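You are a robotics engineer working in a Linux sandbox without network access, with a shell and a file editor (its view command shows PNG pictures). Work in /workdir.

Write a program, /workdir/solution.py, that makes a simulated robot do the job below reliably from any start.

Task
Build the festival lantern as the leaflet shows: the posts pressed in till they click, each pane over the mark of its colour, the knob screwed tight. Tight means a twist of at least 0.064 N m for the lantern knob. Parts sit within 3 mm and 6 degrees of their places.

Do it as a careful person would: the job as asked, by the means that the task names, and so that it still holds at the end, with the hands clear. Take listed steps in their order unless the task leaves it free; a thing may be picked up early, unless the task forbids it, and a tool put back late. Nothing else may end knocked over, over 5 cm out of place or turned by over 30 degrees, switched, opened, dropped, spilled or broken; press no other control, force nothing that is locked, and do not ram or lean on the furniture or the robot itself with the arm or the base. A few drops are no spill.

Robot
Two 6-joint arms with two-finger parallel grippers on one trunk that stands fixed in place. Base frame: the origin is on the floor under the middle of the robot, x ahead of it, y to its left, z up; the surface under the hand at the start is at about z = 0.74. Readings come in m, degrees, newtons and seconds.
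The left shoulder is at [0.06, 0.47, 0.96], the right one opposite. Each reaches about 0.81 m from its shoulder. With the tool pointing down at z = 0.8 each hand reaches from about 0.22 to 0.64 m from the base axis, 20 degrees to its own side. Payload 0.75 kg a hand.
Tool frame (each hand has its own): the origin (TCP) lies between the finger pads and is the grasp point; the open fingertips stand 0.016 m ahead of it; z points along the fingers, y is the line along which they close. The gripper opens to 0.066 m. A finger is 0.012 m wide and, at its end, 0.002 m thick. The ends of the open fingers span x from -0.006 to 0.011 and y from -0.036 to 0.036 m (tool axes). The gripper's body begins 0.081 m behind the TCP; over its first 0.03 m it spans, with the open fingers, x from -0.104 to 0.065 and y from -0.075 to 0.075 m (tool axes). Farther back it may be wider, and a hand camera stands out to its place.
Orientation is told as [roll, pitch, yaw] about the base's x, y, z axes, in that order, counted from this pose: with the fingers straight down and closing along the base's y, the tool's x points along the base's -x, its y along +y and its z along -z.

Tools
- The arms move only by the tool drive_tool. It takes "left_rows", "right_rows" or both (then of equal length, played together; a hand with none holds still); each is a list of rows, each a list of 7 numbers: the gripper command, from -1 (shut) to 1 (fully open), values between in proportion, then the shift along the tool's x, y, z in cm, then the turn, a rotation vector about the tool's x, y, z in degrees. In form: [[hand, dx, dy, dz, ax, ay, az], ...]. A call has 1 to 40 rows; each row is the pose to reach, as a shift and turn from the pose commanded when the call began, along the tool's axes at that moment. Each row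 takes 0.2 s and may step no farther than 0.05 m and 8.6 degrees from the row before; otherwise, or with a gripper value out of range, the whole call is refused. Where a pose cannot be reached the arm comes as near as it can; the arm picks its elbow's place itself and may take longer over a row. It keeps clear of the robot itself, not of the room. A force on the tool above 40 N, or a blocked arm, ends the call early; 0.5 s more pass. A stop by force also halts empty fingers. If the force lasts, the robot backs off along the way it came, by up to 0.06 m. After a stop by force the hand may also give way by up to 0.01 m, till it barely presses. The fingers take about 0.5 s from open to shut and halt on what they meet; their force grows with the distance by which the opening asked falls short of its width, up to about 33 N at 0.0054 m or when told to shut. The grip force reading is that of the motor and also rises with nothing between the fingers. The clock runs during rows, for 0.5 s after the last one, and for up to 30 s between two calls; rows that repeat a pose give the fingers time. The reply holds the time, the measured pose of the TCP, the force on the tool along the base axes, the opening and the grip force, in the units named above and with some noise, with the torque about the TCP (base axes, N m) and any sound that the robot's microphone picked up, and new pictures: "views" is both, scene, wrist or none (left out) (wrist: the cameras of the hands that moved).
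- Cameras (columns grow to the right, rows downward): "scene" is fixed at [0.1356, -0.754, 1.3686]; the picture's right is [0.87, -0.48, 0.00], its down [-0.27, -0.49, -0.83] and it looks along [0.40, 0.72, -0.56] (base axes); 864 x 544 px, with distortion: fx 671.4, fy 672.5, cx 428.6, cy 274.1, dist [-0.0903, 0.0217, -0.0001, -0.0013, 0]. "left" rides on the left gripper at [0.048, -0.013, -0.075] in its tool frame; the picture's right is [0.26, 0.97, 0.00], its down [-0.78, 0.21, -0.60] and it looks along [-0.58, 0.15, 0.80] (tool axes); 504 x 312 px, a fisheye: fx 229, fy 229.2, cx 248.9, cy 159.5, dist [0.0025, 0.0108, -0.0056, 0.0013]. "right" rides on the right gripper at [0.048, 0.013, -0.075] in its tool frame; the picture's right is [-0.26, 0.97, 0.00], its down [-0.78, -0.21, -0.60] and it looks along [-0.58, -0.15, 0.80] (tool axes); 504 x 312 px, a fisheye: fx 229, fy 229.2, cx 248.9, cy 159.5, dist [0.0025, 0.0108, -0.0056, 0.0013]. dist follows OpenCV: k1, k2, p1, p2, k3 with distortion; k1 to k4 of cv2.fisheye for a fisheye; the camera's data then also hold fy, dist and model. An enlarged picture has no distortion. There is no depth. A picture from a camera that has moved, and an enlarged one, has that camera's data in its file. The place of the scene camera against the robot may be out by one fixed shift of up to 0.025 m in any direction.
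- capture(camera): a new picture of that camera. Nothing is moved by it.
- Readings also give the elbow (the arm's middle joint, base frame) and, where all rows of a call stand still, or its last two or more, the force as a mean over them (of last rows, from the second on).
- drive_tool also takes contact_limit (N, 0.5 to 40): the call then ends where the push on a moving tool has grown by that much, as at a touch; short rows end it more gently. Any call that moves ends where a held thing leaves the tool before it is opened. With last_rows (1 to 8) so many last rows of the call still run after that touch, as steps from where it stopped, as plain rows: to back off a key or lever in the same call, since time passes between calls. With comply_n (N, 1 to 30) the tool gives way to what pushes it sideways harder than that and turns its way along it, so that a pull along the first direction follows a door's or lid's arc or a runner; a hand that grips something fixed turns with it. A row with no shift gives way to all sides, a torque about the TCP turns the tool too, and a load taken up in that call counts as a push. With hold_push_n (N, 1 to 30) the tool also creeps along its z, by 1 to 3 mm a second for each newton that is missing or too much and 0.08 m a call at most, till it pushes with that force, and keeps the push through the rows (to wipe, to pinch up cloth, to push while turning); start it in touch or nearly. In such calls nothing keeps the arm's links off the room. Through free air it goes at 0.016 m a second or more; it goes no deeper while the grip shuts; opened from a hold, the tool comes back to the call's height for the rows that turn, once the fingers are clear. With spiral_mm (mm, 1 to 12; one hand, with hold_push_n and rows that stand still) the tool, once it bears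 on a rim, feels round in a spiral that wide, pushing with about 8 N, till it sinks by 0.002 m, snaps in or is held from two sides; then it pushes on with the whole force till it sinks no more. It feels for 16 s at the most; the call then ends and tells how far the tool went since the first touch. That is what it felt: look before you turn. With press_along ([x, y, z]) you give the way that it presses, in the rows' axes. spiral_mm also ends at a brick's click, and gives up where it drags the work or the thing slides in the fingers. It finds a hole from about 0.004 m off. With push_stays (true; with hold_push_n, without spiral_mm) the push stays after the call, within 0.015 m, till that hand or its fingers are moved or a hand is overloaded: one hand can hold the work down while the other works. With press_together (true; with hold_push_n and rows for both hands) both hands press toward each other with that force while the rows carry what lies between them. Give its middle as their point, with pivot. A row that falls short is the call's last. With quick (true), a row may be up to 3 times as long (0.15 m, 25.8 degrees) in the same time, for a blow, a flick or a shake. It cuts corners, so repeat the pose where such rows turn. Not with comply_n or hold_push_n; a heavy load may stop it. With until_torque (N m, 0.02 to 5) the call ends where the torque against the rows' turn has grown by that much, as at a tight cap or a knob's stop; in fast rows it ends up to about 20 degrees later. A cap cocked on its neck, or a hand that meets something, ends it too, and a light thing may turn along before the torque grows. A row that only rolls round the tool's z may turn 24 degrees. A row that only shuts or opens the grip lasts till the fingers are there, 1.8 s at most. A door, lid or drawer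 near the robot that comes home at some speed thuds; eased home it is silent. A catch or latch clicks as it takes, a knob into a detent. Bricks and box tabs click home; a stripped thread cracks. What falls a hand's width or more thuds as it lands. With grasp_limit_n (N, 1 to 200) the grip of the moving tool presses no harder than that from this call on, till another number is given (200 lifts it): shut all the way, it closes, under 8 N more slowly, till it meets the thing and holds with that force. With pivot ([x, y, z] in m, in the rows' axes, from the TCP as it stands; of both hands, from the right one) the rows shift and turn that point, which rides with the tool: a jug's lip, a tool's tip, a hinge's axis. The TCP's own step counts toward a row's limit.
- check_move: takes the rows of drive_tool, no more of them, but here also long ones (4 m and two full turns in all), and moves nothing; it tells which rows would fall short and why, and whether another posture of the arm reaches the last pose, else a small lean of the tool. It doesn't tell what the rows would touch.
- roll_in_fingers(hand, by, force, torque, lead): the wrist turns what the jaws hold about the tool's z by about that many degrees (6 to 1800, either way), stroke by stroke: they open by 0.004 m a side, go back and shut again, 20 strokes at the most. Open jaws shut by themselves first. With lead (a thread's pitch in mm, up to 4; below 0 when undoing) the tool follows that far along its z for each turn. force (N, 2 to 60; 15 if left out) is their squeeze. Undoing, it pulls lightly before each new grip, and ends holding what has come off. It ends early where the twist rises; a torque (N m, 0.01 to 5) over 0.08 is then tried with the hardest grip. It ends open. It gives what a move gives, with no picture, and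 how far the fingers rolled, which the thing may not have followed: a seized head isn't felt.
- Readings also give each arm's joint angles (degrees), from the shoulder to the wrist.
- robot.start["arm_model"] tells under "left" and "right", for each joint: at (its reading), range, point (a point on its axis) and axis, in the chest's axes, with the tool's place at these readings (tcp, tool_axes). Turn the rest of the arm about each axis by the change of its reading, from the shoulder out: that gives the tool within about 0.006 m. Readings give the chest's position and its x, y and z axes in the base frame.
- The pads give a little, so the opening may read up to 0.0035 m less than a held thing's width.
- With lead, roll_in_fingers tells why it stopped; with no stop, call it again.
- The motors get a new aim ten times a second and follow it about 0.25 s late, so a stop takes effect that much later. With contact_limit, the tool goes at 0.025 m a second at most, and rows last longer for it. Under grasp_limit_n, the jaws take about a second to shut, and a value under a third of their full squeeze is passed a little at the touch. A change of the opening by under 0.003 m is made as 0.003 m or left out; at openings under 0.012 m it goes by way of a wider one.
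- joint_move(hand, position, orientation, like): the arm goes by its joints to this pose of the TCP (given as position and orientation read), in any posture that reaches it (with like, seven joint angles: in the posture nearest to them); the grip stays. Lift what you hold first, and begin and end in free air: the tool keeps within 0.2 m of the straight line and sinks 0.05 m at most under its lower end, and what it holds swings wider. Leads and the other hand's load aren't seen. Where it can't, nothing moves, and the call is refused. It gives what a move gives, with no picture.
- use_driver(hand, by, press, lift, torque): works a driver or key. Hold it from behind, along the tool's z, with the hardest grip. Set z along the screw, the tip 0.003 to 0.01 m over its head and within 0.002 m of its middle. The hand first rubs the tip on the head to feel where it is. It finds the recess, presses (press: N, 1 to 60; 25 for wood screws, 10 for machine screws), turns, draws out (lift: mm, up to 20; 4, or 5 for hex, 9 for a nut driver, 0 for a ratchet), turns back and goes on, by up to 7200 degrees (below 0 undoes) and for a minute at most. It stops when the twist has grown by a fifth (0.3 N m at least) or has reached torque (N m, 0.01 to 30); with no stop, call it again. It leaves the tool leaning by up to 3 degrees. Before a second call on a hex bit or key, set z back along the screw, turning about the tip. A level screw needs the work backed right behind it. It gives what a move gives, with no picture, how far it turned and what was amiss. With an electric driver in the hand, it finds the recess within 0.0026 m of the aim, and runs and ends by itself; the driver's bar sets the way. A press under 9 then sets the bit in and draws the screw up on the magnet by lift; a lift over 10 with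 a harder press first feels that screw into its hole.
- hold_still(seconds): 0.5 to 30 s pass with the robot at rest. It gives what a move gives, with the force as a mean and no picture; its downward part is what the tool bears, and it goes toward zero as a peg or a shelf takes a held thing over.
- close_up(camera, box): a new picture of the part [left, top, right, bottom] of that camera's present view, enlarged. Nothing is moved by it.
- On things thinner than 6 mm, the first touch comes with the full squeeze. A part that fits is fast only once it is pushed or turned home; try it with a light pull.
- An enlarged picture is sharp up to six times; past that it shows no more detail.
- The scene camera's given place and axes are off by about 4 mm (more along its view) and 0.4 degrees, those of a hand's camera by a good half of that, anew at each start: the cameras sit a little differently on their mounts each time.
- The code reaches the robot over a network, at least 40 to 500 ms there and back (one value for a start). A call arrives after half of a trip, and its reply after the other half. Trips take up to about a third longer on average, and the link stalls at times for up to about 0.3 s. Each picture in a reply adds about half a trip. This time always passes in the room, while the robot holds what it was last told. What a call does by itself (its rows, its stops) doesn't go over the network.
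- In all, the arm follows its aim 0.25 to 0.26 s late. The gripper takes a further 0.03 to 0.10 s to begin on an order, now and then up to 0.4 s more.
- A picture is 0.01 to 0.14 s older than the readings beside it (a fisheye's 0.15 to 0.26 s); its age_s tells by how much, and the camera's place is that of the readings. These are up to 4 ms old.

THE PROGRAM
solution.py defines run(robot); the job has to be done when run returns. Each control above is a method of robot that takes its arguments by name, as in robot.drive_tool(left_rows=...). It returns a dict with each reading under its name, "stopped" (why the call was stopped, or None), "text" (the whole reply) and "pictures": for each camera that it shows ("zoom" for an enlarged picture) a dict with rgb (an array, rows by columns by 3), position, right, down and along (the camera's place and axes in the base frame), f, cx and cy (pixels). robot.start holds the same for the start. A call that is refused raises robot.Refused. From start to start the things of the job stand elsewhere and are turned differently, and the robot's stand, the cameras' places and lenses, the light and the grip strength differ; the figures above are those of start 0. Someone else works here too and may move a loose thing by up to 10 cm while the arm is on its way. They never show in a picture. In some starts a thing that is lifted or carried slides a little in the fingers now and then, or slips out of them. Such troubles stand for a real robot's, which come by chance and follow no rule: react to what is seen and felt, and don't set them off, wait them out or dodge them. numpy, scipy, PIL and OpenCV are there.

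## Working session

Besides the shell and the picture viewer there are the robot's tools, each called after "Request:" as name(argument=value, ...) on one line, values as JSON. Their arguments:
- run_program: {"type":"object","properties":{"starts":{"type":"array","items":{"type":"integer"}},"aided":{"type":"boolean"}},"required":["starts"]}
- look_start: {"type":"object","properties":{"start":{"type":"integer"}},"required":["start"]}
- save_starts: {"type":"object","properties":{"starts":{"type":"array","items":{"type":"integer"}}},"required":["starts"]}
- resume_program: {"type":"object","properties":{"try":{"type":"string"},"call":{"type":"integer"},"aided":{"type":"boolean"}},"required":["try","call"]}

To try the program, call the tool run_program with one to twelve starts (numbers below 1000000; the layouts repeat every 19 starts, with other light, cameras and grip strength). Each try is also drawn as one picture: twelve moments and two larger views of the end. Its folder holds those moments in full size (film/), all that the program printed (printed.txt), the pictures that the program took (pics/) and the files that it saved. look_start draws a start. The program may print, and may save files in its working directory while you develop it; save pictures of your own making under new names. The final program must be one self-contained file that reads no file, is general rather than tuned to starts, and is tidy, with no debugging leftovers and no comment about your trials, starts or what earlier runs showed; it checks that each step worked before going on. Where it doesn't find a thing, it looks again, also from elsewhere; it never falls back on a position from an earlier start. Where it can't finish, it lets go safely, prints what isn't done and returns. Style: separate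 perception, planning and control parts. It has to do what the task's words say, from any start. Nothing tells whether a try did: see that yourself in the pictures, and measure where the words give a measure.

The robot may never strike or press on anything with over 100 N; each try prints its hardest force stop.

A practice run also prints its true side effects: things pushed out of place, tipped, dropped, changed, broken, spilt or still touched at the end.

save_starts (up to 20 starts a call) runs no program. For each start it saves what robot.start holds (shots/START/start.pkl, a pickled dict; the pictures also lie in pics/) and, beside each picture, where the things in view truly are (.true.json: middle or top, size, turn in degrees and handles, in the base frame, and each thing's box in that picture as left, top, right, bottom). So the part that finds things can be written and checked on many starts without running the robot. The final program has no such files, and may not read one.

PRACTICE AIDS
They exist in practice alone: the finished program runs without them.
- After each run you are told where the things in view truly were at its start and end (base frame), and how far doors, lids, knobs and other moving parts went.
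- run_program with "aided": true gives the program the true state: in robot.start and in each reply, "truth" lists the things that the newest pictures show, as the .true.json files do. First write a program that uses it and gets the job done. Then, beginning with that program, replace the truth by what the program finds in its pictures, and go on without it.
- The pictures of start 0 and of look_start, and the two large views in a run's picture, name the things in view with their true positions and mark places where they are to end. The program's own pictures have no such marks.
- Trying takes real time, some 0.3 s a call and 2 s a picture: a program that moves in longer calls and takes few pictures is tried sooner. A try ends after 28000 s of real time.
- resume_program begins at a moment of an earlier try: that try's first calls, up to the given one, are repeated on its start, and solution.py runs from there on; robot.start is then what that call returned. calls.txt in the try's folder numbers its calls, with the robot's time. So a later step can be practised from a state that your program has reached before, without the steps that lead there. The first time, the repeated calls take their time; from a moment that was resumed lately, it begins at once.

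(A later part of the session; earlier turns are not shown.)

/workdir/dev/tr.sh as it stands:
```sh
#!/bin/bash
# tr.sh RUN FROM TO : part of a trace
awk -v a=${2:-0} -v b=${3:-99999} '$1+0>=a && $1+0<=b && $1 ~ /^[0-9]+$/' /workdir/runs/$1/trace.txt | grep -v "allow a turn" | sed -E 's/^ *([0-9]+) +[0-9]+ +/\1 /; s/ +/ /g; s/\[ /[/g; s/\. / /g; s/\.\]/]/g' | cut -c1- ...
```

```bash
cd /workdir && W=170 dev/tr.sh 031_start157 84 104; W=170 dev/tr.sh 031_start156 92 112
```

```text
84 go [242.8 -170.2 954.3] [57 -4 116 6 58 -2]
85 fit#50 base pic 85 share 0.96 n 271 [1.8 -0.2 0.4 -0.2 0.2 -0.1] at [298.5 -81.2 762.3]
85 > find_part right knob
85 > sits_right right knob
86 fit#51 knob pic 86 share 0.66 n 45 [-0.3 -0.4 0.3 0.1 -0.2 -0 ] at [299.1 -82.5 931.6]
86 < sits_right True
86 > take right knob
86 > approach right knob 0.0440 0.0385
87 go [297 -83.7 995.6] [56 19 76 6 85 6]
88 fit#52 knob pic 88 share 0.36 n 27 [-0.1 -1 -0.1 0.4 0.4 -0 ] at [299.3 -83.1 931.2]
88 RAISE Upset the knob is not where it was
88 > take_stock
89 creep 4 miss [0.3 -0.5 1.6 0.1 0 -0.4] F [-0.6 0.8 -2.1] op 43.8
90 go [248 -166.3 954.1] [57 -4 115 6 59 -2]
91 fit#53 base pic 91 share 0.96 n 272 [-0.2 -0.4 -0 -0.1 0.1 0 ] at [298.3 -81.6 762.3]
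91 > find_part right knob
91 > sits_right right knob
92 fit#54 knob pic 92 share 0.64 n 43 [-0.4 0.4 0.5 -0.1 -0.2 -0 ] at [298.9 -81.8 931.8]
92 < sits_right True
92 > take right knob
92 > approach right knob 0.0440 0.0385
93 go [297.1 -83.4 994.8] [56 19 76 6 85 6]
94 fit#55 knob pic 94 share 0.38 n 28 [-0.3 -0.7 0.1 -0.2 0.4 0 ] at [299 -82.9 931.4]
94 RAISE Upset the knob is not where it was
94 > take_stock
95 creep 4 miss [0.4 -0.6 2.8 0.3 -0.2 -0.5] F [0 -0.2 -2.5] op 43.8
96 go [246 -167.1 953.6] [57 -4 115 6 59 -2]
97 fit#56 base pic 97 share 0.96 n 270 [-0 0.3 -0.1 0 0 0 ] at [298.3 -81.3 762.2]
97 > find_part right knob
97 > sits_right right knob
98 fit#57 knob pic 98 share 0.61 n 41 [-1 0.5 -0.2 0 -0.1 -0 ] at [298.3 -81.6 931 ]
98 < sits_right True
98 > take right knob
98 > approach right knob 0.0440 0.0385
99 go [297.2 -83.5 993.4] [56 19 76 6 85 6]
100 fit#58 knob pic 100 share 0.38 n 28 [-0.1 -0.9 -0.4 -0.1 -0.1 0 ] at [299.3 -82.9 930.8]
100 RAISE Upset the knob is not where it was
100 > take_stock
101 creep 4 miss [0.7 -0.6 2.1 0.1 0 -0.6] F [0.4 0.5 -1.2] op 43.8
102 go [246.6 -165.8 954.3] [57 -4 115 6 58 -2]
103 fit#59 base pic 103 share 0.96 n 273 [0.2 0 0.1 -0 0 -0 ] at [298.5 -81.3 762.3]
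103 > find_part right knob
103 > sits_right right knob
104 fit#60 knob pic 104 share 0.70 n 48 [0 0.5 -0.8 -0.2 -0 0 ] at [299.6 -81.5 930.4]
104 < sits_right True
104 > take right knob
104 > approach right knob 0.0440 0.0385
92 go [221.4 -426.4 1041.2] [15 -37 126 -1 91 1]
94 fit#57 knob pic 94 share 0.69 n 51 [1.5 -0.4 0.7 0 1.1 -0.2] at [313.5 -396.4 740.7]
94 fit#58 knob pic 94 share 0.44 n 30 [0.8 -1.2 0 0.1 -0.1 4.8] at [304.8 -397.2 752 ]
94 fit#59 knob pic 94 share 0.43 n 29 [1.2 -1.4 -0.1 0.3 -0.2 3.1] at [305.9 -400.6 751.9]
94 fit#60 knob pic 94 share 0.43 n 28 [1.2 -0.8 -0.2 0.2 -0.1 6.1] at [307.9 -402.8 751.8]
94 fit#61 knob pic 94 share 0.41 n 28 [2.3 -1.5 -0.1 0.2 0.1 3 ] at [311.8 -405.1 751.9]
94 fit#62 knob pic 94 share 0.37 n 26 [-0.2 -5.3 -0.3 0.5 0 7.5] at [312.7 -409.3 751.7]
94 fit#63 knob pic 94 share 0.42 n 27 [-1.4 -0.8 -0 0.4 0.1 0.1] at [314.6 -403.7 752 ]
94 fit#64 knob pic 94 share 0.37 n 25 [-0.3 -5.9 -0 0.2 -0.2 3.2] at [318.1 -406.6 752 ]
94 fit#65 knob pic 94 share 0.42 n 28 [2 0.3 0.3 -0 0.1 4.5] at [321.8 -397.4 752.3]
94 fit#66 knob pic 94 share 0.44 n 30 [-0.7 -1.1 0.1 -0 0.2 -2.5] at [319.1 -395.4 752.1]
94 fit#67 knob pic 94 share 0.40 n 27 [-1.7 -3.6 -0.1 0.3 -0.3 -4.7] at [316.8 -394.9 751.9]
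94 fit#68 knob pic 94 share 0.41 n 28 [-1.1 0.1 0.1 -0.5 0.2 -0.7] at [314.9 -389 752.1]
94 fit#69 knob pic 94 share 0.46 n 30 [-2 -0 0 -0.2 -0.1 3.1] at [310.8 -388.1 752 ]
94 fit#70 knob pic 94 share 0.42 n 30 [0.3 -0 -0.1 -0.2 -0.1 -8.9] at [309.8 -388.4 751.9]
94 fit#71 knob pic 94 share 0.43 n 28 [0.8 0.1 0.3 0.2 0.3 4.5] at [307.4 -389.9 752.3]
94 fit#72 knob pic 94 share 0.41 n 27 [1.8 1.6 -0.3 -0.2 -0.2 -7.4] at [306.5 -391.1 751.7]
94 fit#73 knob pic 94 share 0.75 n 42 [-0.2 -0.2 -0.1 0.1 0.4 0.3] at [305.5 -396.2 758.5]
94 fit#74 knob pic 94 share 0.68 n 39 [-0.4 -0 -0.3 -0.7 -0 -7.3] at [305.9 -398.6 758.3]
94 fit#75 knob pic 94 share 0.49 n 27 [0.5 -1.8 -0 -0 -0.2 -1.3] at [308.4 -402.4 758.6]
94 fit#76 knob pic 94 share 0.37 n 23 [0.2 1.4 0 -0.1 0.1 1.1] at [310.3 -400.5 758.7]
94 fit#77 knob pic 94 share 0.43 n 28 [-0.1 -1 -0.6 1.9 0.8 6.7] at [312.5 -403.2 758 ]
94 fit#78 knob pic 94 share 0.47 n 31 [-1.6 -1.7 -0 0.6 -0.1 -3.8] at [313.6 -403.1 758.6]
94 fit#79 knob pic 94 share 0.45 n 30 [-1.5 -1.7 -0 0.5 -0 -3.6] at [315.6 -401.4 758.6]
94 fit#80 knob pic 94 share 0.44 n 29 [-0.8 -0.1 -0 -0.2 -0.2 2.4] at [317.3 -397.4 758.6]
94 fit#81 knob pic 94 share 0.50 n 33 [-0.8 -1.3 -0.2 0.3 0.3 -4.7] at [317.3 -396 758.4]
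94 fit#82 knob pic 94 share 0.46 n 31 [-1.3 -0 -0.1 -0.5 0.3 1.9] at [315.8 -392.4 758.5]
94 fit#83 knob pic 94 share 0.47 n 31 [-1.1 -0.5 0 -0 -0 -1 ] at [314 -391.1 758.6]
94 fit#84 knob pic 94 share 0.47 n 31 [-2 -0.3 0.4 0.3 -0.4 2.2] at [310.6 -390.1 759 ]
94 fit#85 knob pic 94 share 0.43 n 27 [-0.3 -2 -0 0.1 -0.2 1.8] at [309.8 -392.1 758.6]
94 fit#86 knob pic 94 share 0.42 n 25 [0.7 0.9 0.1 0.2 0.3 0.2] at [308.6 -390.5 758.7]
94 fit#87 knob pic 94 share 0.56 n 31 [-0.5 -0.6 -0.1 0.5 -0.4 9.2] at [305.8 -394.1 758.5]
94 > take right knob
94 > stand_up right knob
94 > approach right knob 0.0440 0.0400
95 go [321.4 -396.9 802.9] [12 28 112 6 75 9]
96 fit#88 knob pic 96 share 0.46 n 28 [1.5 -0.4 -0.1 0 0.2 0 ] at [307 -396.6 758.4]
96 RAISE Upset the knob is not where it was
96 > take_stock
97 creep 4 miss [1.4 -1.5 1.1 -0.2 -0.3 0.2] F [0.5 -1 -2.3] op 43.8
98 go [250.4 -90.6 955.6] [64 10 98 -1 62 1]
99 fit#89 base pic 99 share 0.94 n 274 [0.3 0.6 -0.1 0 -0 -0 ] at [297.9 3.3 762.6]
99 > find_part right knob
99 > sits_right right knob
100 fit#90 knob pic 100 share 0.44 n 30 [-1.7 0.4 -0.7 0 -0.1 -0 ] at [296.1 3.5 930.9]
100 < sits_right False
100 > search right
101 go [253.8 -307.2 1038.8] [40 -19 114 -1 86 1]
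102 > recognise right tray
102 fit#91 tray pic 102 share 0.66 n 68 [3.1 0.6 0.2 -0.1 -0.5 -0.3] at [372.1 -242.4 740.2]
103 fit#92 tray pic 103 share 0.58 n 56 [2.3 2 0.4 -0.4 0.2 0 ] at [374.4 -240.4 740.7]
103 < recognise True
103 > search right
104 go [205.3 -425.8 1040.9] [17 -39 128 -1 92 1]
106 fit#93 knob pic 106 share 0.70 n 52 [1.3 2.7 1 0.2 1.2 -1.4] at [313.3 -396.3 741 ]
106 fit#94 knob pic 106 share 0.46 n 31 [0.8 2.1 -0.1 -0.1 -0.1 2.9] at [304.8 -396.9 751.9]
106 fit#95 knob pic 106 share 0.41 n 27 [0 3.6 0.4 -0.3 0.1 -3.2] at [304.7 -398.6 752.4]
106 fit#96 knob pic 106 share 0.41 n 27 [0.3 2.8 0.3 0 -0.1 -6.6] at [306.9 -402.2 752.3]
106 fit#97 knob pic 106 share 0.41 n 28 [0.5 2.2 0.4 -0.5 0.2 -7.8] at [310 -404.4 752.4]
106 fit#98 knob pic 106 share 0.45 n 29 [-2.3 0.9 -0.2 -0.4 -0.2 1.7] at [310.6 -406.1 751.8]
106 fit#99 knob pic 106 share 0.42 n 28 [-0.5 2.4 0.1 -0.3 -0.2 7.9] at [315.5 -403.5 752.1]
106 fit#100 knob pic 106 share 0.40 n 27 [-0.6 -1.9 0 0.2 0.1 -1 ] at [317.9 -405.6 752 ]
106 fit#101 knob pic 106 share 0.43 n 30 [1.4 1.3 -0 -0.1 0.2 0.2] at [321.2 -399.4 752 ]
106 fit#102 knob pic 106 share 0.50 n 34 [-1 1.9 -0.1 -0.1 0 -3.4] at [318.9 -395.5 751.9]
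106 fit#103 knob pic 106 share 0.39 n 26 [0.4 4.3 0.2 -0.1 -0 0.7] at [318.9 -390 752.2]
106 fit#104 knob pic 106 share 0.41 n 28 [-1.3 3.2 0.1 -0.6 0.2 -0.7] at [314.7 -388.9 752.1]
106 fit#105 knob pic 106 share 0.37 n 24 [-2.4 2.9 -0 -0.7 -0.1 4.9] at [310.4 -388.2 752 ]
106 fit#106 knob pic 106 share 0.42 n 27 [-3.5 5.1 -0.2 -0 -0.1 -1.5] at [306.1 -386.3 751.8]
106 fit#107 knob pic 106 share 0.41 n 27 [1.1 3.4 0.1 -0.2 0.1 -0.1] at [307.7 -389.6 752.1]
106 fit#108 knob pic 106 share 0.40 n 27 [-2.5 2.6 -0.1 -0.2 0.1 10.1] at [302.1 -393.2 751.9]
106 fit#109 knob pic 106 share 0.82 n 46 [0.4 1.8 -1 0.5 1.6 7 ] at [306.2 -397.2 757.6]
106 fit#110 knob pic 106 share 0.79 n 44 [-0.1 3.8 -0.9 -1.5 1.1 -10.6] at [306.2 -397.8 757.7]
106 fit#111 knob pic 106 share 0.49 n 28 [-0 1.4 0.2 -0.2 -0.1 -2.2] at [307.8 -402.2 758.8]
106 fit#112 knob pic 106 share 0.42 n 25 [0.5 1.3 0.1 -0.4 -0.3 -3.5] at [310.6 -403.6 758.7]
106 fit#113 knob pic 106 share 0.52 n 32 [-1 1.8 -0.3 0.4 0.4 5.5] at [311.6 -403.4 758.4]
106 fit#114 knob pic 106 share 0.47 n 31 [-1.5 0.5 -0.1 -0 -0.2 -1.5] at [313.6 -403.9 758.5]
106 fit#115 knob pic 106 share 0.43 n 29 [-1.7 1.6 -0 0 0.1 -0.2] at [315.4 -401.1 758.6]
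106 fit#116 knob pic 106 share 0.46 n 30 [-1.2 3.5 0 -0.8 0.2 8.4] at [316.9 -396.8 758.6]
106 fit#117 knob pic 106 share 0.49 n 33 [-1.1 2 -0.7 -0.4 1.5 -0.9] at [317 -395.7 757.9]
106 fit#118 knob pic 106 share 0.48 n 33 [-1.7 2.7 0 -0.3 -0.1 1.5] at [315.3 -392.6 758.7]
106 fit#119 knob pic 106 share 0.43 n 29 [-1.9 2.9 0 0.2 -0.3 -0.6] at [313.2 -390.7 758.6]
106 fit#120 knob pic 106 share 0.46 n 30 [-2.6 3.3 0.2 -0.1 -0.6 5.1] at [310 -389.5 758.8]
106 fit#121 knob pic 106 share 0.42 n 27 [-0.6 2.8 -0.5 -0.8 0.2 -4.2] at [309.5 -390.3 758.1]
106 fit#122 knob pic 106 share 0.44 n 26 [-1.7 0.1 -0 0.1 -0.4 2.5] at [306.2 -394.2 758.6]
106 fit#123 knob pic 106 share 0.46 n 26 [-0.4 3.1 -0.1 -0.1 0 1.2] at [305.9 -393.4 758.6]
106 > take right knob
106 > stand_up right knob
106 > approach right knob 0.0440 0.0400
107 go [321.5 -396.9 804.6] [14 29 112 3 75 5]
108 fit#124 knob pic 108 share 0.43 n 27 [0.8 -0 -0.6 -0.1 0.4 -0 ] at [307 -397.3 757 ]
108 RAISE Upset the knob is not where it was
108 > take_stock
109 creep 4 miss [2.3 -1.1 2.3 -0.3 -0.7 -0.1] F [-0.7 0.3 -2.3] op 43.8
110 go [248 -87.7 956.4] [64 10 98 -1 62 1]
111 fit#125 base pic 111 share 0.95 n 279 [-0.7 -0.7 -0.4 -0 0 -0 ] at [297.2 2.6 762.2]
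111 > find_part right knob
111 > sits_right right knob
112 fit#126 knob pic 112 share 0.44 n 30 [-2.1 0.7 -2.5 -0.3 -0.8 -0 ] at [295.1 3.1 928.6]
112 < sits_right False
112 > search right
```

```bash
cd /workdir && grep -h INJECT runs/031_*/trace.txt; cat dev/fits.py; cd dev && python3 fits.py 031_start156 93 109 124 126 && cp ../tmp/a.png ../tmp/b.png && python3 fits.py 031_start157 51 52
```

```text
  81   141 INJECT drop knob 38.55060823032767 [ 319.8 -400.   778.8]
  79   172 INJECT drop knob 40.83327537021563 [ 456.1 -539.5  774.9]
  76   147 INJECT drop knob 41.08840261653337 [ 397.1 -575.3  778.2]
  77   140 INJECT drop knob 37.029960162183194 [ 390.2 -514.1  781. ]
# fits.py RUN n1 n2 ... : overlays of fits -> tmp/a.png
from lib import *
r=Run(sys.argv[1]); ims=[]
for n in sys.argv[2:]:
    raw=n.endswith('r'); f=r.fits[int(n.rstrip('r'))]; p=r.pic(index=f['index'][0]); p.name+=' #%s %.2f'%(n,f['share'])
    ims.append(draw(p,[] if raw else [(Group([(SHAPES[k],T) for k,T in f['members']]),f['pose'])],1.2 if len(sys.argv)<6 else .9 if len(sys.argv)<11 else .72,[(SHAPES[k],T) for k,T in f['others'] if k],1.15))
save(ims,cols=min(len(ims),4 if len(ims)<9 else 5))
```

```bash
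cd /workdir && cat dev/src/c_vision.py
```

```text
# ======================================================================================
# Perception
# ======================================================================================

REACHES = (1.5 * MM, 0.8 * MM, 0.5 * MM)      # how far a fit looks for each edge, round by round


class Lens:
    """A pinhole or fisheye projection."""

    def __init__(self, data):
        self.focal = np.array([data["f"], data.get("fy", data["f"])], float)
        self.centre = np.array([data["cx"], data["cy"]], float)
        self.fisheye = np.array(data["dist"], float) if data.get("model") == "fisheye" else None
        self.size = np.array(data["rgb"].shape[1::-1])

    def project(self, rays):
        if self.fisheye is None:
            return self.centre + self.focal * rays[..., :2] / np.maximum(rays[..., 2:], 1e-4)
        off = np.maximum(norm(rays[..., :2], axis=-1, keepdims=True), 1e-9)
        angle = np.arctan2(off, rays[..., 2:])
        k1, k2, k3, k4 = self.fisheye
        a2 = np.minimum(angle, 1.5) ** 2
        return self.centre + self.focal * rays[..., :2] / off * angle * (1 + a2 * (k1 + a2 * (k2 + a2 * (k3 + a2 * k4))))

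    def inside(self, pixels, border=2):
        within = np.all((pixels > border) & (pixels < self.size - 1 - border), axis=-1)
        if self.fisheye is not None:
            within &= norm(pixels - self.centre, axis=-1) < 0.49 * self.size[0]
        return within


class Picture:
    """What a hand's camera saw, with the camera's true pose and the things that block its view."""

    def __init__(self, data, pose, blockers):
        self.lens, self.rgb = Lens(data), np.asarray(data["rgb"], np.float32)
        self.smooth = cv2.GaussianBlur(self.rgb, (0, 0), 0.8)
        self.pose, self.blockers = pose, blockers

    @property
    def eye(self):
        return self.pose[:3, 3]

    def project(self, points):
        return self.lens.project((points - self.eye) @ self.pose[:3, :3])

    def shows(self, points, others=()):
        """Whether the points lie in the picture, clear of the fingers and of other things."""
        shown = self.lens.inside(self.project(points))
        for (shape, pose), margin in [(b, 1.5 * MM) for b in self.blockers] + [(o, 0.7 * MM) for o in others]:
            rest = np.flatnonzero(shown)
            if len(rest):
                local = inv(pose)
                shown[rest] = ~shape.hides(apply(local, self.eye), apply(local, points[rest]), margin)
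        return shown

    def sample(self, pixels, image=None):
        pixels = pixels.astype(np.float32).reshape(len(pixels), -1, 2)
        return cv2.remap(self.smooth if image is None else image, pixels, None, cv2.INTER_LINEAR,
                         borderMode=cv2.BORDER_REPLICATE)


class Probes:
    """Short scan lines across the edges that a thing would show in a picture."""

    SPACING = 0.5

    def __init__(self, picture, shape, pose, reach, others):
        points, tangents, tints = shape.edges(apply(inv(pose), picture.eye))
        world = apply(pose, points)
        shown = picture.shows(world, others)
        points, tangents, tints, world = points[shown], tangents[shown], tints[shown], world[shown]
        pixels = picture.project(world)
        moves = np.stack([picture.project(world + 1e-5 * axis) - pixels for axis in pose[:3, :3].T], -1) / 1e-5
        along = np.einsum("nij,nj->ni", moves, tangents)
        across = unit(along[:, ::-1] * [1, -1])
        pull = np.einsum("ni,nij->nj", across, moves)
        self.count = len(points)
        self.scale = norm(pull, axis=1)                       # pixels for each metre
        self.jacobian = np.c_[pull, np.cross(points, pull)]   # pixels for each unit of twist
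        self.weight = np.minimum(norm(along, axis=1) / np.maximum(self.scale, 1e-9), 1)
        if not self.count:
            return
        self.half = int(np.clip(reach * np.median(self.scale), 2.5, 90) / self.SPACING) + 2
        self.offsets = np.arange(-self.half, self.half + 1) * self.SPACING
        lines = pixels[:, None] + across[:, None] * self.offsets[:, None]
        colours = np.mean([picture.sample(lines + (unit(along) * k)[:, None]) for k in (-1.5, 0, 1.5)], axis=0)
        change = np.gradient(colours, self.SPACING, axis=1)
        self.steepness = norm(change, axis=2)
        relative = change / (colours + 15)
        strength = self.steepness / (norm(colours, axis=2) + 40)
        agreement = np.einsum("nsc,nc->ns", unit(relative), tints)
        gate = np.where(tints.any(1)[:, None], np.clip(agreement * 2 - 0.4, 0, 1), 1)
        self.response = np.tanh((strength / 0.025) ** 1.5) * gate * picture.lens.inside(lines, 1)
        self.peaks = np.zeros(self.response.shape, bool)
        middle = self.steepness[:, 1:-1]
        self.peaks[:, 1:-1] = (middle > self.steepness[:, :-2]) & (middle >= self.steepness[:, 2:])
        self.quality = self.peaks * self.response * np.sqrt(self.steepness / (self.steepness.max(1, keepdims=True) + 1e-6))

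    def scores(self, steps, blur):
        """How well the edges are met after each of these twists."""
        kernel = np.exp(-0.5 * (np.arange(-3 * blur, 3 * blur + 0.1, self.SPACING) / blur) ** 2)
        side = len(kernel) // 2
        padded = np.pad(self.quality, ((0, 0), (side, len(kernel))))
        spread = np.max([padded[:, i:i + len(self.offsets)] * k for i, k in enumerate(kernel)], axis=0)
        spread[:, [0, -1]] = 0
        spread = (spread * self.weight[:, None]).astype(np.float32)
        rows = np.arange(self.count)
        out = []
        for chunk in np.array_split(steps, len(steps) // 2000 + 1):
            index = np.clip(np.rint(chunk @ self.jacobian.T / self.SPACING).astype(int) + self.half, 0, 2 * self.half)
            out.append(spread[rows, index].sum(1))
        return np.concatenate(out)

    def match(self, reach):
        """For each scan line the offset of the likeliest edge, in pixels, and its strength."""
        sigma = np.maximum(reach * self.scale / 1.5, 1.2)[:, None]
        i = np.clip((self.quality * np.exp(-0.5 * (self.offsets / sigma) ** 2)).argmax(1), 1, 2 * self.half - 1)
        rows = np.arange(self.count)
        before, top, after = (self.steepness[rows, i + k] for k in (-1, 0, 1))
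        fine = np.clip(0.5 * (before - after) / np.minimum(before - 2 * top + after, -1e-6), -1, 1)
        return self.offsets[i] + fine * self.SPACING, self.response[rows, i] * self.peaks[rows, i]


class Fit:
    """A pose found in pictures: share is the part of the expected edges that was met."""

    def __init__(self, pose, share=0.0, count=0, covariance=None):
        self.pose, self.share, self.count, self.covariance = pose, share, count, covariance


def spread_of(shifts, turns, about=np.eye(4)):
    """A covariance of a thing's twists, from deviations in millimetres and degrees of a frame on it."""
    rotation, place = about[:3, :3], about[:3, 3]
    carry = np.block([[rotation, np.cross(place, rotation.T).T], [np.zeros((3, 3)), rotation]])
    return carry @ np.diag(np.r_[np.broadcast_to(shifts, 3) * MM, np.broadcast_to(turns, 3) * DEG] ** 2) @ carry.T


def scan_poses(pictures, shape, pose, covariance, others, keep):
    """The best few poses on a grid that spans the uncertainty of the given pose."""
    root = np.linalg.cholesky(covariance)
    first = [p for p in (Probes(picture, shape, pose, 0, others) for picture in pictures) if p.count]
    if not first:
        return [pose]
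    moved = np.vstack([p.jacobian @ root / p.scale[:, None] for p in first])
    probes = [p for p in (Probes(picture, shape, pose, 2.5 * norm(moved, axis=1).max(), others) for picture in pictures)
              if p.count]
    effect = np.vstack([p.jacobian @ root for p in probes])
    values, directions = np.linalg.eigh(effect.T @ effect / len(effect))
    sizes = np.sqrt(np.maximum(values, 1e-12))
    cell = 1.2
    while np.prod(2 * np.floor(2.5 * sizes / cell) + 1) > 30000:
        cell *= 1.15
    grid = np.stack(np.meshgrid(*[np.arange(-n, n + 1) * cell / size for size, n in
                                  zip(sizes, np.floor(2.5 * sizes / cell))]), -1).reshape(-1, 6)
    grid = grid[norm(grid, axis=1) < 3.2]
    steps = grid @ directions.T @ root.T
    scores = sum(p.scores(steps, 0.75 * cell) for p in probes) / len(effect) - 0.004 * (grid ** 2).sum(1)
    best = []
    for _ in range(keep):
        i = scores.argmax()
        best.append(pose @ twist(steps[i]))
        scores[norm((grid - grid[i]) * sizes, axis=1) < 2.5 * cell] = -np.inf
        if np.isinf(scores.max()):
            break
    return best


def refine_pose(pictures, shape, pose, expected, covariance, others, reaches):
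    """Pulls the thing's edges onto those of the pictures, from a pose that is nearly right."""
    stiffness = inv(covariance)
    fit = Fit(pose)
    for reach in reaches:
        probes = [p for p in (Probes(picture, shape, pose, reach, others) for picture in pictures) if p.count]
        if not probes:
            return fit
        offsets, strengths = (np.concatenate(x) for x in zip(*[p.match(reach) for p in probes]))
        jacobian, scale, weight = (np.concatenate([getattr(p, name) for p in probes])
                                   for name in ("jacobian", "scale", "weight"))
        noise = np.hypot(0.3, 0.1 * MM * scale)
        drift = untwist(inv(expected) @ pose)
        step = np.zeros(6)
        for width in np.geomspace(np.maximum(reach * scale / 2, noise), noise, 6):
            miss = offsets - jacobian @ step
            trust = 0.25 * weight * strengths / (1 + (miss / width) ** 2) ** 2 / noise ** 2
            information = jacobian.T @ (jacobian * trust[:, None]) + stiffness
            step = np.linalg.solve(information, jacobian.T @ (trust * offsets) - stiffness @ drift)
        pose = pose @ twist(step)
        met = weight * np.minimum(2 * strengths, 1) * np.exp(-0.5 * ((offsets - jacobian @ step) / (2 * noise)) ** 2)
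        fit = Fit(pose, met.sum() / weight.sum(), met.sum(), inv(information))
    return fit


def surprise(expected, pose, covariance):
    """The square of how many deviations a pose lies from the expected one."""
    drift = untwist(inv(expected) @ pose)
    return drift @ np.linalg.solve(covariance, drift)


def fit_pose(pictures, shape, expected, covariance, others=(), keep=3):
    """The pose near the expected one at which the shape fits the pictures best."""
    fits = [refine_pose(pictures, shape, pose, expected, covariance, others, REACHES)
            for pose in scan_poses(pictures, shape, expected, covariance, others, keep)]
    return max(fits, key=lambda fit: fit.share - 0.004 * surprise(expected, fit.pose, covariance))


def fit_slid(picture, shape, expected, covariance, others, slides):
    """Like fit_pose, but follows a thing that lies far out, or that has slid along its own z by one of these lengths."""
    fit = fit_pose([picture], shape, expected, covariance, others)
    for _ in range(2):
        if surprise(expected, fit.pose, covariance) < 3:
            break
        expected, again = fit.pose, fit_pose([picture], shape, fit.pose, covariance, others)
        if again.share < fit.share + 0.02:
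            break
        fit = again
    fits = [(fit.share, fit)]
    for slide in slides:
        start = fit.pose @ shift(z=slide)
        other = refine_pose([picture], shape, start, start, covariance, others, REACHES)
        fits.append((other.share - 0.04 - 3 * abs(slide), other))
    return max(fits, key=lambda option: option[0])[1]


def tints_of(rgb):
    """Colours as the logarithms of red over green, of blue over green and of their brightness."""
    logs = np.log(np.asarray(rgb, np.float32) + 10)
    return np.stack([logs[..., 0] - logs[..., 1], logs[..., 2] - logs[..., 1], logs.mean(-1)], -1)


def vivid_likeness(rgb, paint):
    """From 0 to 1, how much each pixel has the hue and depth of a paint, however bright."""
    def chroma(values):
        logs = np.log(np.asarray(values, np.float32) + 10)
        return logs - logs.mean(-1, keepdims=True)

    pixels, wanted = chroma(rgb), chroma(PAINT[paint])
    depth = norm(pixels, axis=-1) + 1e-6
    cosine = pixels @ unit(wanted) / depth
    return np.clip((cosine - 0.8) / 0.12, 0, 1) * np.clip(depth / norm(wanted) * 5 - 1.2, 0, 1)


class TopView:
    """A picture laid onto a grid over the table, as if all that it shows lay at one height."""

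    CELL = 3 * MM
    UNSEEN = 0.25

    def __init__(self, picture, area=WORK_AREA, others=()):
        self.picture, self.others = picture, others
        self.grid = np.stack(np.meshgrid(*[np.arange(a, b, self.CELL) for a, b in zip(*area)], [TABLE], indexing="ij"), -1)[:, :, 0]
        self.pixels, self.paint, self.layer = (functools.cache(f) for f in (self.pixels, self.paint, self.layer))

    def pixels(self, height):
        points = self.grid + UP * height
        return self.picture.project(points), self.picture.shows(points.reshape(-1, 3), self.others).reshape(points.shape[:2])

    def paint(self, name):
        """How much each pixel looks like a paint. Plain paints are told by comparing them with the table."""
        picture = self.picture
        if isinstance(name, tuple):
            return np.max([self.paint(one) for one in name], axis=0)
        if name not in PLAIN_PAINT:
            return vivid_likeness(picture.smooth, name).astype(np.float32)
        tints = tints_of(picture.smooth)
        table = picture.sample(picture.project(TABLE_SAMPLES), tints)[picture.shows(TABLE_SAMPLES), 0]
        warm = table[vivid_likeness(np.exp(np.c_[table[:, 0], 0 * table[:, 0], table[:, 1]] + 5), "table") > 0.5]
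        table = np.median(warm[warm[:, 2] >= np.median(warm[:, 2]) - 0.15], axis=0) if len(warm) > 20 else tints_of(PAINT["table"])
        middle, spread = np.array(PLAIN_PAINT[name])
        return np.exp(-0.5 * (((tints - table - middle) / spread) ** 2).sum(-1) ** 2 / 4).astype(np.float32)

    def layer(self, paint, height):
        pixels, shown = self.pixels(height)
        return np.where(shown, self.picture.sample(pixels, self.paint(paint)), self.UNSEEN).astype(np.float32)

    def mean_around(self, layer, points):
        """For each cell the mean of the layer at these points around it."""
        index = np.rint(points[:, :2] / self.CELL).astype(int)
        half = np.abs(index).max()
        kernel = np.zeros((2 * half + 1, 2 * half + 1), np.float32)
        np.add.at(kernel, tuple((index + half).T), 1 / len(points))
        return cv2.filter2D(layer, -1, kernel, borderType=cv2.BORDER_REPLICATE)

    def spot(self, pattern, count):
        """The likeliest places of a pattern: scores, and poses on the table."""
        scores = np.array([sum(weight * self.mean_around(self.layer(paint, height), points @ turn(UP * yaw).T)
                               for paint, height, points, weight in pattern.patches) for yaw in pattern.yaws])
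        best, yaws = scores.max(0), pattern.yaws[scores.argmax(0)]
        found = []
        for _ in range(count):
            cell = np.unravel_index(best.argmax(), best.shape)
            found.append((best[cell], upright(self.grid[cell], yaws[cell])))
            best[norm(self.grid - self.grid[cell], axis=2) < 0.02] = -np.inf
        return found


def pane_colour(picture, pose, others):
    """The colour of the pane at this pose, or None if it does not show plainly."""
    points = apply(pose, box(np.linspace(-0.022, 0.022, 12), [0], np.linspace(0.03, 0.1, 15)))
    points = points[picture.shows(points, others)]
    if len(points) < 10:
        return None
    rgb = picture.sample(picture.project(points))
    votes = np.array([vivid_likeness(rgb, colour).mean() for colour in PANE_COLOURS])
    return PANE_COLOURS[votes.argmax()] if votes.max() > 0.2 + 2 * np.median(votes) else None


def free_table(views, base):
    """For each cell of the views' grid, how far it is to the nearest place that is not bare table."""
    bare = np.max([view.layer("table", 0) for view in views], axis=0) > 0.5
    bare |= norm(views[0].grid - base, axis=2) < 0.095
    bare = cv2.morphologyEx(bare.astype(np.uint8), cv2.MORPH_CLOSE, np.ones((4, 4), np.uint8))
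    return cv2.distanceTransform(np.pad(bare, 1), cv2.DIST_L2, 5)[1:-1, 1:-1] * TopView.CELL
```

View /workdir/tmp/b.png

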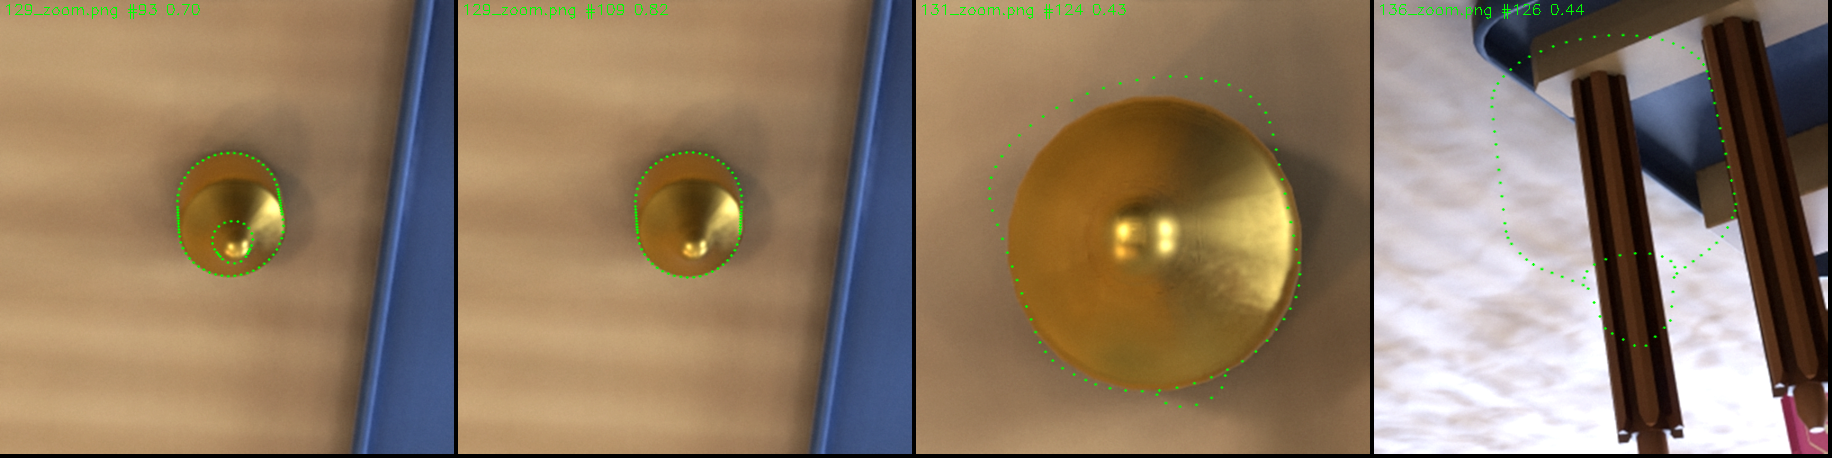

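View /workdir/tmp/a.png

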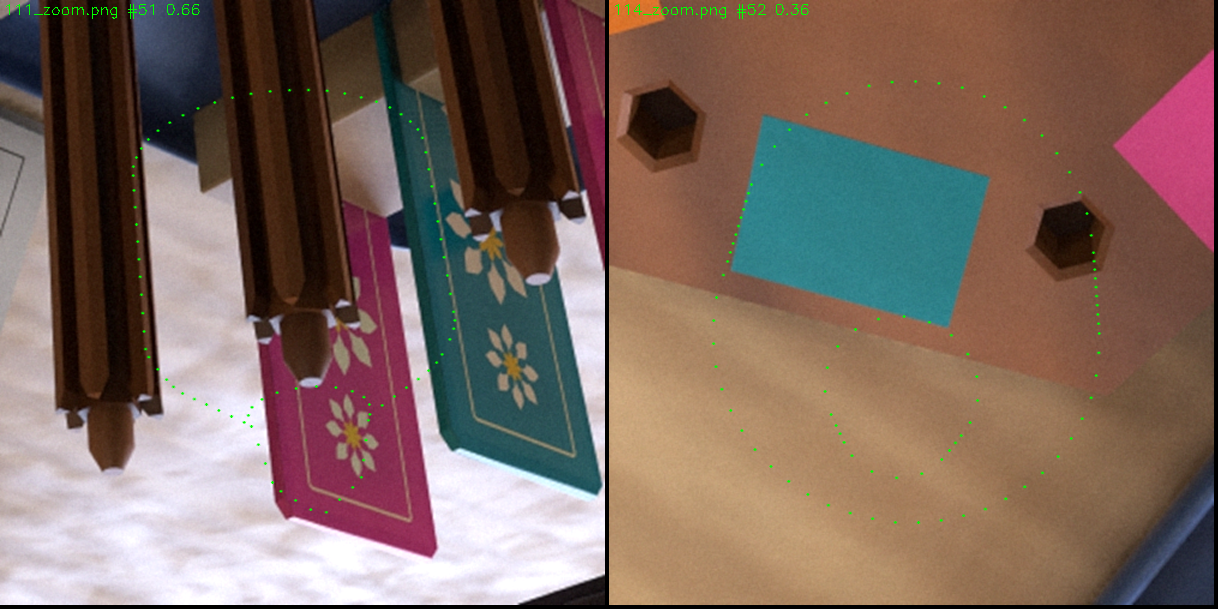

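```bash
cd /workdir && sed -n 95,290p dev/src/b_shapes.py; cat dev/lib.py
```

```text
    return along_path(polygon(radius, z, 48) + middle, step)


def socket_pose(k):
    """In the base's frame, the place of post k."""
    return upright(SOCKET_CIRCLE * heading(60 * DEG * k))


def bay_pose(k):
    """In the base's frame, the place of the pane over mark k, between posts k and k + 1."""
    angle = (30 + 60 * k) * DEG
    return upright(SOCKET_CIRCLE * np.cos(30 * DEG) * heading(angle), angle + np.pi / 2)


def mark_corners(k):
    corners = np.array([(48, -17, 0), (72, -17, 0), (72, 17, 0), (48, 17, 0)]) * MM
    return apply(upright((0, 0, 0), (30 + 60 * k) * DEG), corners)


def make_base():
    """The frame lies in the middle of the top, with x toward socket 0."""
    lines = [(*along_path(mark_corners(k), 3 * MM, trim=1.5 * MM), contrast(colour, "wood"))
             for k, colour in enumerate(MARK_COLOURS)]
    lines.append(along_path(polygon(88 * MM, 0, 6), 4 * MM, trim=2 * MM))
    return Shape([lathe([(88 * MM, -BASE_HEIGHT), (88 * MM, 0)], 6)], lines=lines)


def make_post():
    """The frame lies where the peg begins, with x toward a groove."""
    section = [(5.3, 0.7), (8.62, 2.58), (9.6, 0)]
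    top = [(5.8, 0), (9.3, 1.3), (9.6, 0)]
    rib = np.array([(u, side * v, z) for z, corners in ((3.5, section), (103.4, section), (106, top))
                    for u, v in corners for side in (1, -1)]) * MM
    ribs = [apply(upright((0, 0, 0), (30 + 60 * k) * DEG), rib) for k in range(6)]
    core = lathe([(5.8 * MM, 0), (5.8 * MM, POST_BODY)], 6, 30 * DEG)
    peg = lathe([(4 * MM, -PEG), (5.2 * MM, 2 * MM - PEG), (5.2 * MM, 0)], 6, 30 * DEG)
    pin = lathe([(4.05 * MM, POST_BODY), (4.05 * MM, POST_BODY + 6 * MM), (1.8 * MM, POST_TOP)], 16)
    return Shape([core, peg], ribs + [pin], [round_edge(1.8 * MM, POST_TOP, step=0.5 * MM)], 1.5 * MM)


def make_pane():
    """The frame lies in the middle of the foot, with y across the faces."""
    outline = [(22.5, 0), (25.5, 3), (25.5, 101), (22.5, 104)]
    return Shape(outlined=[np.array([(s * x, y, z) for x, z in outline for s in (1, -1) for y in (-1.5, 1.5)]) * MM])


def make_ring():
    """The frame lies in the middle of the underside, with x toward a hole."""
    piece = np.array([(80, 0), (60, 34.64), (36.1, 20.85), (41.7, 0)]) * MM
    pieces = [apply(upright((0, 0, 0), 60 * DEG * k), [(x, side * y, z) for x, y in piece for z in (0, RING_HEIGHT)])
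              for k in range(6) for side in (1, -1)]
    lines = [along_path(polygon(80 * MM, RING_HEIGHT, 6), 3 * MM, trim=2 * MM), round_edge(41.7 * MM, RING_HEIGHT)]
    lines += [round_edge(6.3 * MM, RING_HEIGHT, socket_pose(k)[:3, 3]) for k in range(6)]
    return Shape(pieces, lines=lines)


def make_dome():
    """The frame lies in the middle of the underside."""
    shell = [(46, 6)] + [(46 * np.cos(a), 9.5 + 31 * np.sin(a)) for a in np.linspace(0, 80 * DEG, 9)]
    neck, stud = [(11.4, 38), (11.4, 52), (10.5, 53)], [(2.9, 53), (2.9, 63.5), (2, 65)]
    return Shape([lathe(np.array([(40, 0), (40, 6)]) * MM)], [lathe(np.array(p) * MM) for p in (shell, neck, stud)])


def tray_sides(xs, ys):
    """The four sides of a tray that spans these millimetres."""
    sides = [box((x, x + 6 * s), ys, (0, 11)) for x, s in zip(xs, (1, -1))]
    sides += [box(xs, (y, y + 6 * s), (0, 11)) for y, s in zip(ys, (1, -1))]
    return [corners * MM for corners in sides]


def make_rack():
    """The tray with its two racks. The frame lies on the table under the first post, x along the row."""
    batten = np.array([(-13, -14), (243, -14), (247, -10), (247, 10), (243, 14), (-13, 14), (-17, 10), (-17, -10)])
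    rails = [[(-15, y, 24), (245, y, 24)] for y in (97, 143)]
    lines = [along_path(np.c_[batten, np.full(8, 19)] * MM, 5 * MM)]
    lines += [along_path(np.array(rail) * MM, 5 * MM, closed=False) for rail in rails]
    solids = [np.array([(x, y, z) for x, y in batten for z in (4, 19)]), box((-17, 247), (97, 143), (4, 24))]
    return Shape([corners * MM for corners in solids] + tray_sides((-23, 253), (-42, 192)), lines=lines)


def make_tray():
    """The tray that holds the ring. The frame lies on the table under its middle."""
    rim = np.array([(139, 119, 11), (-139, 119, 11), (-139, -119, 11), (139, -119, 11)]) * MM
    return Shape(tray_sides((-139, 139), (-119, 119)), lines=[along_path(rim, 6 * MM, trim=20 * MM)])


BASE, POST, PANE, RING, DOME = make_base(), make_post(), make_pane(), make_ring(), make_dome()
RACK, TRAY = make_rack(), make_tray()
CANDLE = Shape(outlined=[lathe(np.array(profile) * MM) for profile in
                         ([(19, 0), (19, 38.5), (17.8, 40)], [(2.2, 40), (4, 45), (0.8, 58)])])

KNOB = Shape(outlined=[lathe(np.array(profile) * MM) for profile in
                       ([(12, 0), (12, 14.5), (11, 16), (4.6, 20.5)], [(4.6, 20.5), (3.3, 25.5), (0.3, 28)])], step=1.5 * MM)

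# One finger in the tool's frame, with its tip on the plane y = 0, and the rest of the hand.
FINGER_PARTS = [
    np.vstack([box((-2, 8), (0, 3), [17]), box((-28, 20), (4.5, 26), [-35])]) * MM,
    np.vstack([box((-28, 20), (4.5, 26), [-35]), box((-34, 27), (6, 28), [-47, -75])]) * MM,
]
FINGERS = [Shape([part * [1, side, 1] for part in FINGER_PARTS]) for side in (1, -1)]
HAND = Shape([box((-50, 28), (-75, 75), (-72, -200)) * MM, box((-104, 0), (-45, 45), (-90, -140)) * MM,
              box((25, 65), (-30, 30), (-68, -95)) * MM])
PAD = np.array([2.5, 0, 11]) * MM        # where the fingertips press
FINGERTIP = np.array([3, 0, 16.5]) * MM
FULL_OPENING = 0.066
ROBOT_PLATE = Shape([box((0.05, 0.175), (-0.6, 0.6), (0.82, 0.855))])
SHAPES = {"robot": ROBOT_PLATE, "tray": TRAY, "rack": RACK, "base": BASE, "candle": CANDLE, "post": POST, "pane": PANE,
          "ring": RING, "dome": DOME, "knob": KNOB}
ROUND_KINDS = ("candle", "dome", "knob")
LOOSE_KINDS = (*ROUND_KINDS, "ring")
# The parts that may topple: the height of their waist, and the tilts at which they come to rest.
WAISTS = {"candle": 21 * MM, "knob": 8 * MM}
RESTING_TILTS = {"candle": (90,), "knob": (90, 129)}


def resting_pose(kind, rotation):
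    """The pose of a part that is turned like this and touches the ground, with its waist over the origin."""
    return frame(rotation, (*(-WAISTS[kind] * rotation[:2, 2]), -(SHAPES[kind].corners @ rotation[2]).min()))


def resting_poses(kind):
    """The ways in which a part may stand or lie."""
    lying = [turn(UP * yaw * DEG) @ turn((0, tilt * DEG, 0)) for tilt in RESTING_TILTS[kind] for yaw in range(0, 360, 24)]
    return [resting_pose(kind, rotation) for rotation in [np.eye(3), *lying]]


class Pattern:
    """The paints by which a thing is first made out in a wide picture.

    A patch holds a paint, a height over the table, points about the thing's middle and a weight,
    which is negative where the paint should not be. period is the turn after which it looks the same.
    """

    def __init__(self, patches, period=0.0, step=6 * DEG):
        self.patches = [(paint, height * MM, points, weight) for paint, height, points, weight in patches]
        self.yaws = np.arange(0, max(period, step) - step / 2, step)


def patch(xs, ys):
    """Points all over a rectangle that is given in millimetres."""
    return box(np.arange(xs[0], xs[1] + 0.1, 1.5), np.arange(ys[0], ys[1] + 0.1, 1.5), [0]) * MM


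def band(inner, outer, corners=48):
    """Points between two regular polygons with these radii in millimetres."""
    return np.vstack([along_path(polygon(r * MM, 0, corners), 1.5 * MM)[0] for r in np.arange(inner + 0.5, outer, 1.5)])


def border(xs, ys, inner, outer):
    """Points along a rectangle, from inner to outer millimetres outside it."""
    points = patch(np.add(xs, (-outer, outer)), np.add(ys, (-outer, outer)))
    outside = np.abs(points[:, :2] / MM - [np.mean(xs), np.mean(ys)]) - [np.ptp(xs) / 2, np.ptp(ys) / 2]
    return points[outside.max(1) > inner]


def marks(*bays):
    return np.vstack([apply(upright((0, 0, 0), (30 + 60 * k) * DEG), patch((48, 72), (-17, 17))) for k in bays])


PATTERNS = {
    "base": Pattern([("pink", 22, marks(0, 3), 0.5), ("pink", 22, marks(1, 2, 4, 5), -0.5), ("pink", 22, band(0, 40), -0.5),
                     ("teal", 22, marks(2, 5), 0.5), ("teal", 22, marks(0, 1, 3, 4), -0.5), ("teal", 22, band(0, 40), -0.5)], np.pi),
    "ring": Pattern([("wood", 23, band(52, 78, 6), 1), ("wood", 23, band(0, 34), -0.6), ("wood", 23, band(84, 96, 6), -0.6)], 60 * DEG, 4 * DEG),
    "tray": Pattern([("blue", 8, border((-139, 139), (-119, 119), -14, -2), 1),
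                     ("blue", 8, border((-139, 139), (-119, 119), 2, 14), -1)], np.pi, 3 * DEG),
    "dome": Pattern([("red", 12, band(0, 42), 0.6), ("red", 30, band(0, 30), 0.4), ("red", 12, band(54, 66), -1)]),
    "candle": Pattern([("wax", 4, band(0, 17), 0.4), ("wax", 22, band(0, 17), 0.3), ("wax", 41, band(9, 17), 0.3),
                       ("wax", 4, band(23, 30), -0.5), ("wax", 41, band(23, 30), -0.5)]),
    "knob": Pattern([("brass", 6, band(0, 10), 0.3), ("brass", 15, band(0, 10), 0.3), ("brass", 8, band(18, 26), -0.5),
                     (("table", "blue"), 8, band(18, 30), 0.4)]),
    "rack": Pattern([("blue", 8, border((-23, 253), (-42, 192), -12, -2), 1),
                     ("blue", 8, border((-23, 253), (-42, 192), 2, 12), -1)], 2 * np.pi, 3 * DEG),
}
# What a part shows where it stands on another thing: its paint, points, their heights and its weight.
PART_PATCHES = {"post": ("dark", band(0, 6), (30, 95), 1), "pane": (PANE_COLOURS, patch((-22, 22), (0, 0)), (45, 95), 1),
                "ring": ("wood", band(52, 78, 6), (11,), 5), "dome": ("red", band(0, 36), (15,), 7)}


def pattern_with(kind, floor, parts):
    """The pattern of a thing whose frame lies so high over the table, with these parts standing on it."""
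    own, spots = PATTERNS[kind], {}
    parts = [part for part in parts if part.kind in PART_PATCHES]
    total = sum(PART_PATCHES[part.kind][3] for part in parts)
    share = min(0.05 * total, 0.6)
    for part in parts:
        paint, points, heights, weight = PART_PATCHES[part.kind]
        for height in heights:
            key = part.colour or paint, round((floor + part.local[2, 3]) / MM + height, -1)
            spots.setdefault(key, []).append((apply(part.local, points), share * weight / total / len(heights)))
    patches = [(paint, height / MM, points, weight * (1 - share)) for paint, height, points, weight in own.patches]
    patches += [(*key, np.vstack([points for points, _ in spot]), sum(weight for _, weight in spot)) for key, spot in spots.items()]
    return Pattern(patches, 2 * np.pi, 4 * DEG) if parts else own
import pickle,json,glob,os,sys,time
from sol import *
np.set_printoptions(suppress=True,precision=2,linewidth=200)
class Fake: pass
class Run:
    def __init__(s,folder,recal=False):
        s.folder=folder if os.path.isdir(folder) else '/workdir/runs/'+folder
        d=pickle.load(open(s.folder+'/log.pkl','rb')); s.log,s.meta,s.moves,s.notes,s.fits=d['log'],d['pics'],d['moves'],d['notes'],d.get('fits')
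        s.files=[f for f in sorted(glob.glob(s.folder+'/pics/*.png'),key=lambda f:int(os.path.basename(f).split('_')[0])) if not os.path.basename(f).startswith('000_')]
        st=dict(s.log[0][2])
        if 'arm_model' not in st or 'left' not in st['pictures'] or 'right' not in st['pictures']: st=pickle.load(open('/workdir/shots/%d/start.pkl'%(int(s.folder.split('start')[-1].split('_')[0])%19),'rb'))
        for c in st['pictures']: st['pictures'][c]['rgb']=np.zeros((312,504,3))
        r=Fake(); r.start=st; s.arms={k:Arm(r,k) for k in ('left','right')}
        s.recal=recal
        for n in s.notes:
            if isinstance(n[0],str) and n[0]=='cal':
                for k,(o,m) in n[1].items(): s.arms[k].chain.offsets,s.arms[k].chain.mount=o,m
        s.byfile={}
        js=[json.load(open(f[:-4]+'.json')) for f in s.files]; j=0
        for m in s.meta:
            for k in range(j,len(js)):
                if abs(js[k]['f']-m['f'])<1e-6 and abs(js[k]['cx']-m['cx'])<1e-6 and norm(np.array(js[k]['position'])-m['position'])<1e-6:
                    m['file']=s.files[k]; m['json']=js[k]; j=k+1; s.byfile[int(os.path.basename(s.files[k]).split('_')[0])]=m; break
    def pic(s,n=None,index=None):
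        m=s.byfile[n] if index is None else s.meta[index]; d=dict(m['json']); d['rgb']=cv2.imread(m['file'])[...,::-1].copy(); a=s.arms[m['side']]
        tool=a.chain.pose(m['q']) if s.recal else m['tool']
        p=Picture(d,tool@a.chain.mount if s.recal else m['pose'],a.fingers(tool,m['opening'])); p.q,p.tool,p.opening,p.name=m['q'],tool,m['opening'],os.path.basename(m['file']); return p
def ray(p,uv):
    m=(np.array(uv,float)-p.lens.centre)/p.lens.focal
    if p.lens.fisheye is not None:
        m=least_squares(lambda a:p.lens.project(np.r_[unit(a)*np.sin(norm(a)),np.cos(norm(a))])-uv,m).x
        return p.pose[:3,:3]@np.r_[unit(m)*np.sin(norm(m)),np.cos(norm(m))]
    return unit(p.pose[:3,:3]@np.r_[m,1])
def on_z(p,uv,z):
    d=ray(p,uv); return p.eye+d*(z-p.eye[2])/d[2]
def tri(obs):
    A=0;b=0
    for p,uv in obs:
        d=ray(p,uv); M=np.eye(3)-np.outer(d,d); A=A+M; b=b+M@p.eye
    x=np.linalg.solve(A,b); return x,[round(norm(np.cross(x-p.eye,ray(p,uv)))*1e3,2) for p,uv in obs]
def ortho(p,o,ex,ey,xr,yr,px,grid=5):
    xs=np.arange(xr[0],xr[1],1/px); ys=np.arange(yr[1],yr[0],-1/px); X,Y=np.meshgrid(xs,ys)
    P=np.array(o)+X[...,None]*1e-3*np.array(ex)+Y[...,None]*1e-3*np.array(ey)
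    im=cv2.remap(p.rgb,p.project(P).astype('f4'),None,cv2.INTER_CUBIC).clip(0,255).astype('u1')[...,::-1].copy()
    if grid:
        ov=im.copy()
        for x in range(int(np.ceil(xr[0]/grid))*grid,int(xr[1])+1,grid): u=int(round((x-xr[0])*px)); cv2.line(ov,(u,0),(u,len(ys)),(255,255,255)); cv2.putText(im,str(x),(u+2,12),0,.4,(0,255,255)); cv2.putText(ov,str(x),(u+2,12),0,.4,(0,255,255))
        for y in range(int(np.ceil(yr[0]/grid))*grid,int(yr[1])+1,grid): v=int(round((yr[1]-y)*px)); cv2.line(ov,(0,v),(len(xs),v),(255,255,255)); cv2.putText(im,str(y),(2,v-2),0,.4,(0,255,255)); cv2.putText(ov,str(y),(2,v-2),0,.4,(0,255,255))
        im=cv2.addWeighted(im,.7,ov,.3,0)
    return im
def side(p,o,xr,yr,px,grid=5):
    d=unit((np.array(o)-p.eye)*[1,1,0]); return ortho(p,o,np.cross(d,UP),UP,xr,yr,px,grid)
def draw(p,items,scale=1.,others=(),bright=1.):
    im=cv2.resize((p.rgb*bright).clip(0,255)[...,::-1].astype('u1'),None,fx=scale,fy=scale,interpolation=cv2.INTER_CUBIC)
    for k,(sh,T) in enumerate(items):
        pts=apply(T,sh.edges(apply(inv(T),p.eye))[0]); ok=p.shows(pts,others)
        for u in p.project(pts[ok]): cv2.circle(im,tuple(int(round(v)) for v in ((u+.5)*scale-.5)*8),6,[(0,255,0),(255,255,0),(0,255,255)][k%3],-1,cv2.LINE_AA,3)
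    cv2.putText(im,getattr(p,'name',''),(3,14),0,.5,(0,255,0),1)
    return im
def save(ims,name='a',cols=None):
    cols=cols or len(ims); rows=[]
    for i in range(0,len(ims),cols):
        g=ims[i:i+cols]; h=max(a.shape[0] for a in g); rows.append(np.hstack([np.pad(a,((0,h-a.shape[0]),(0,4),(0,0))) for a in g]))
    w=max(r.shape[1] for r in rows); cv2.imwrite(f'/workdir/tmp/{name}.png',np.vstack([np.pad(r,((0,4),(0,w-r.shape[1]),(0,0))) for r in rows]))
```

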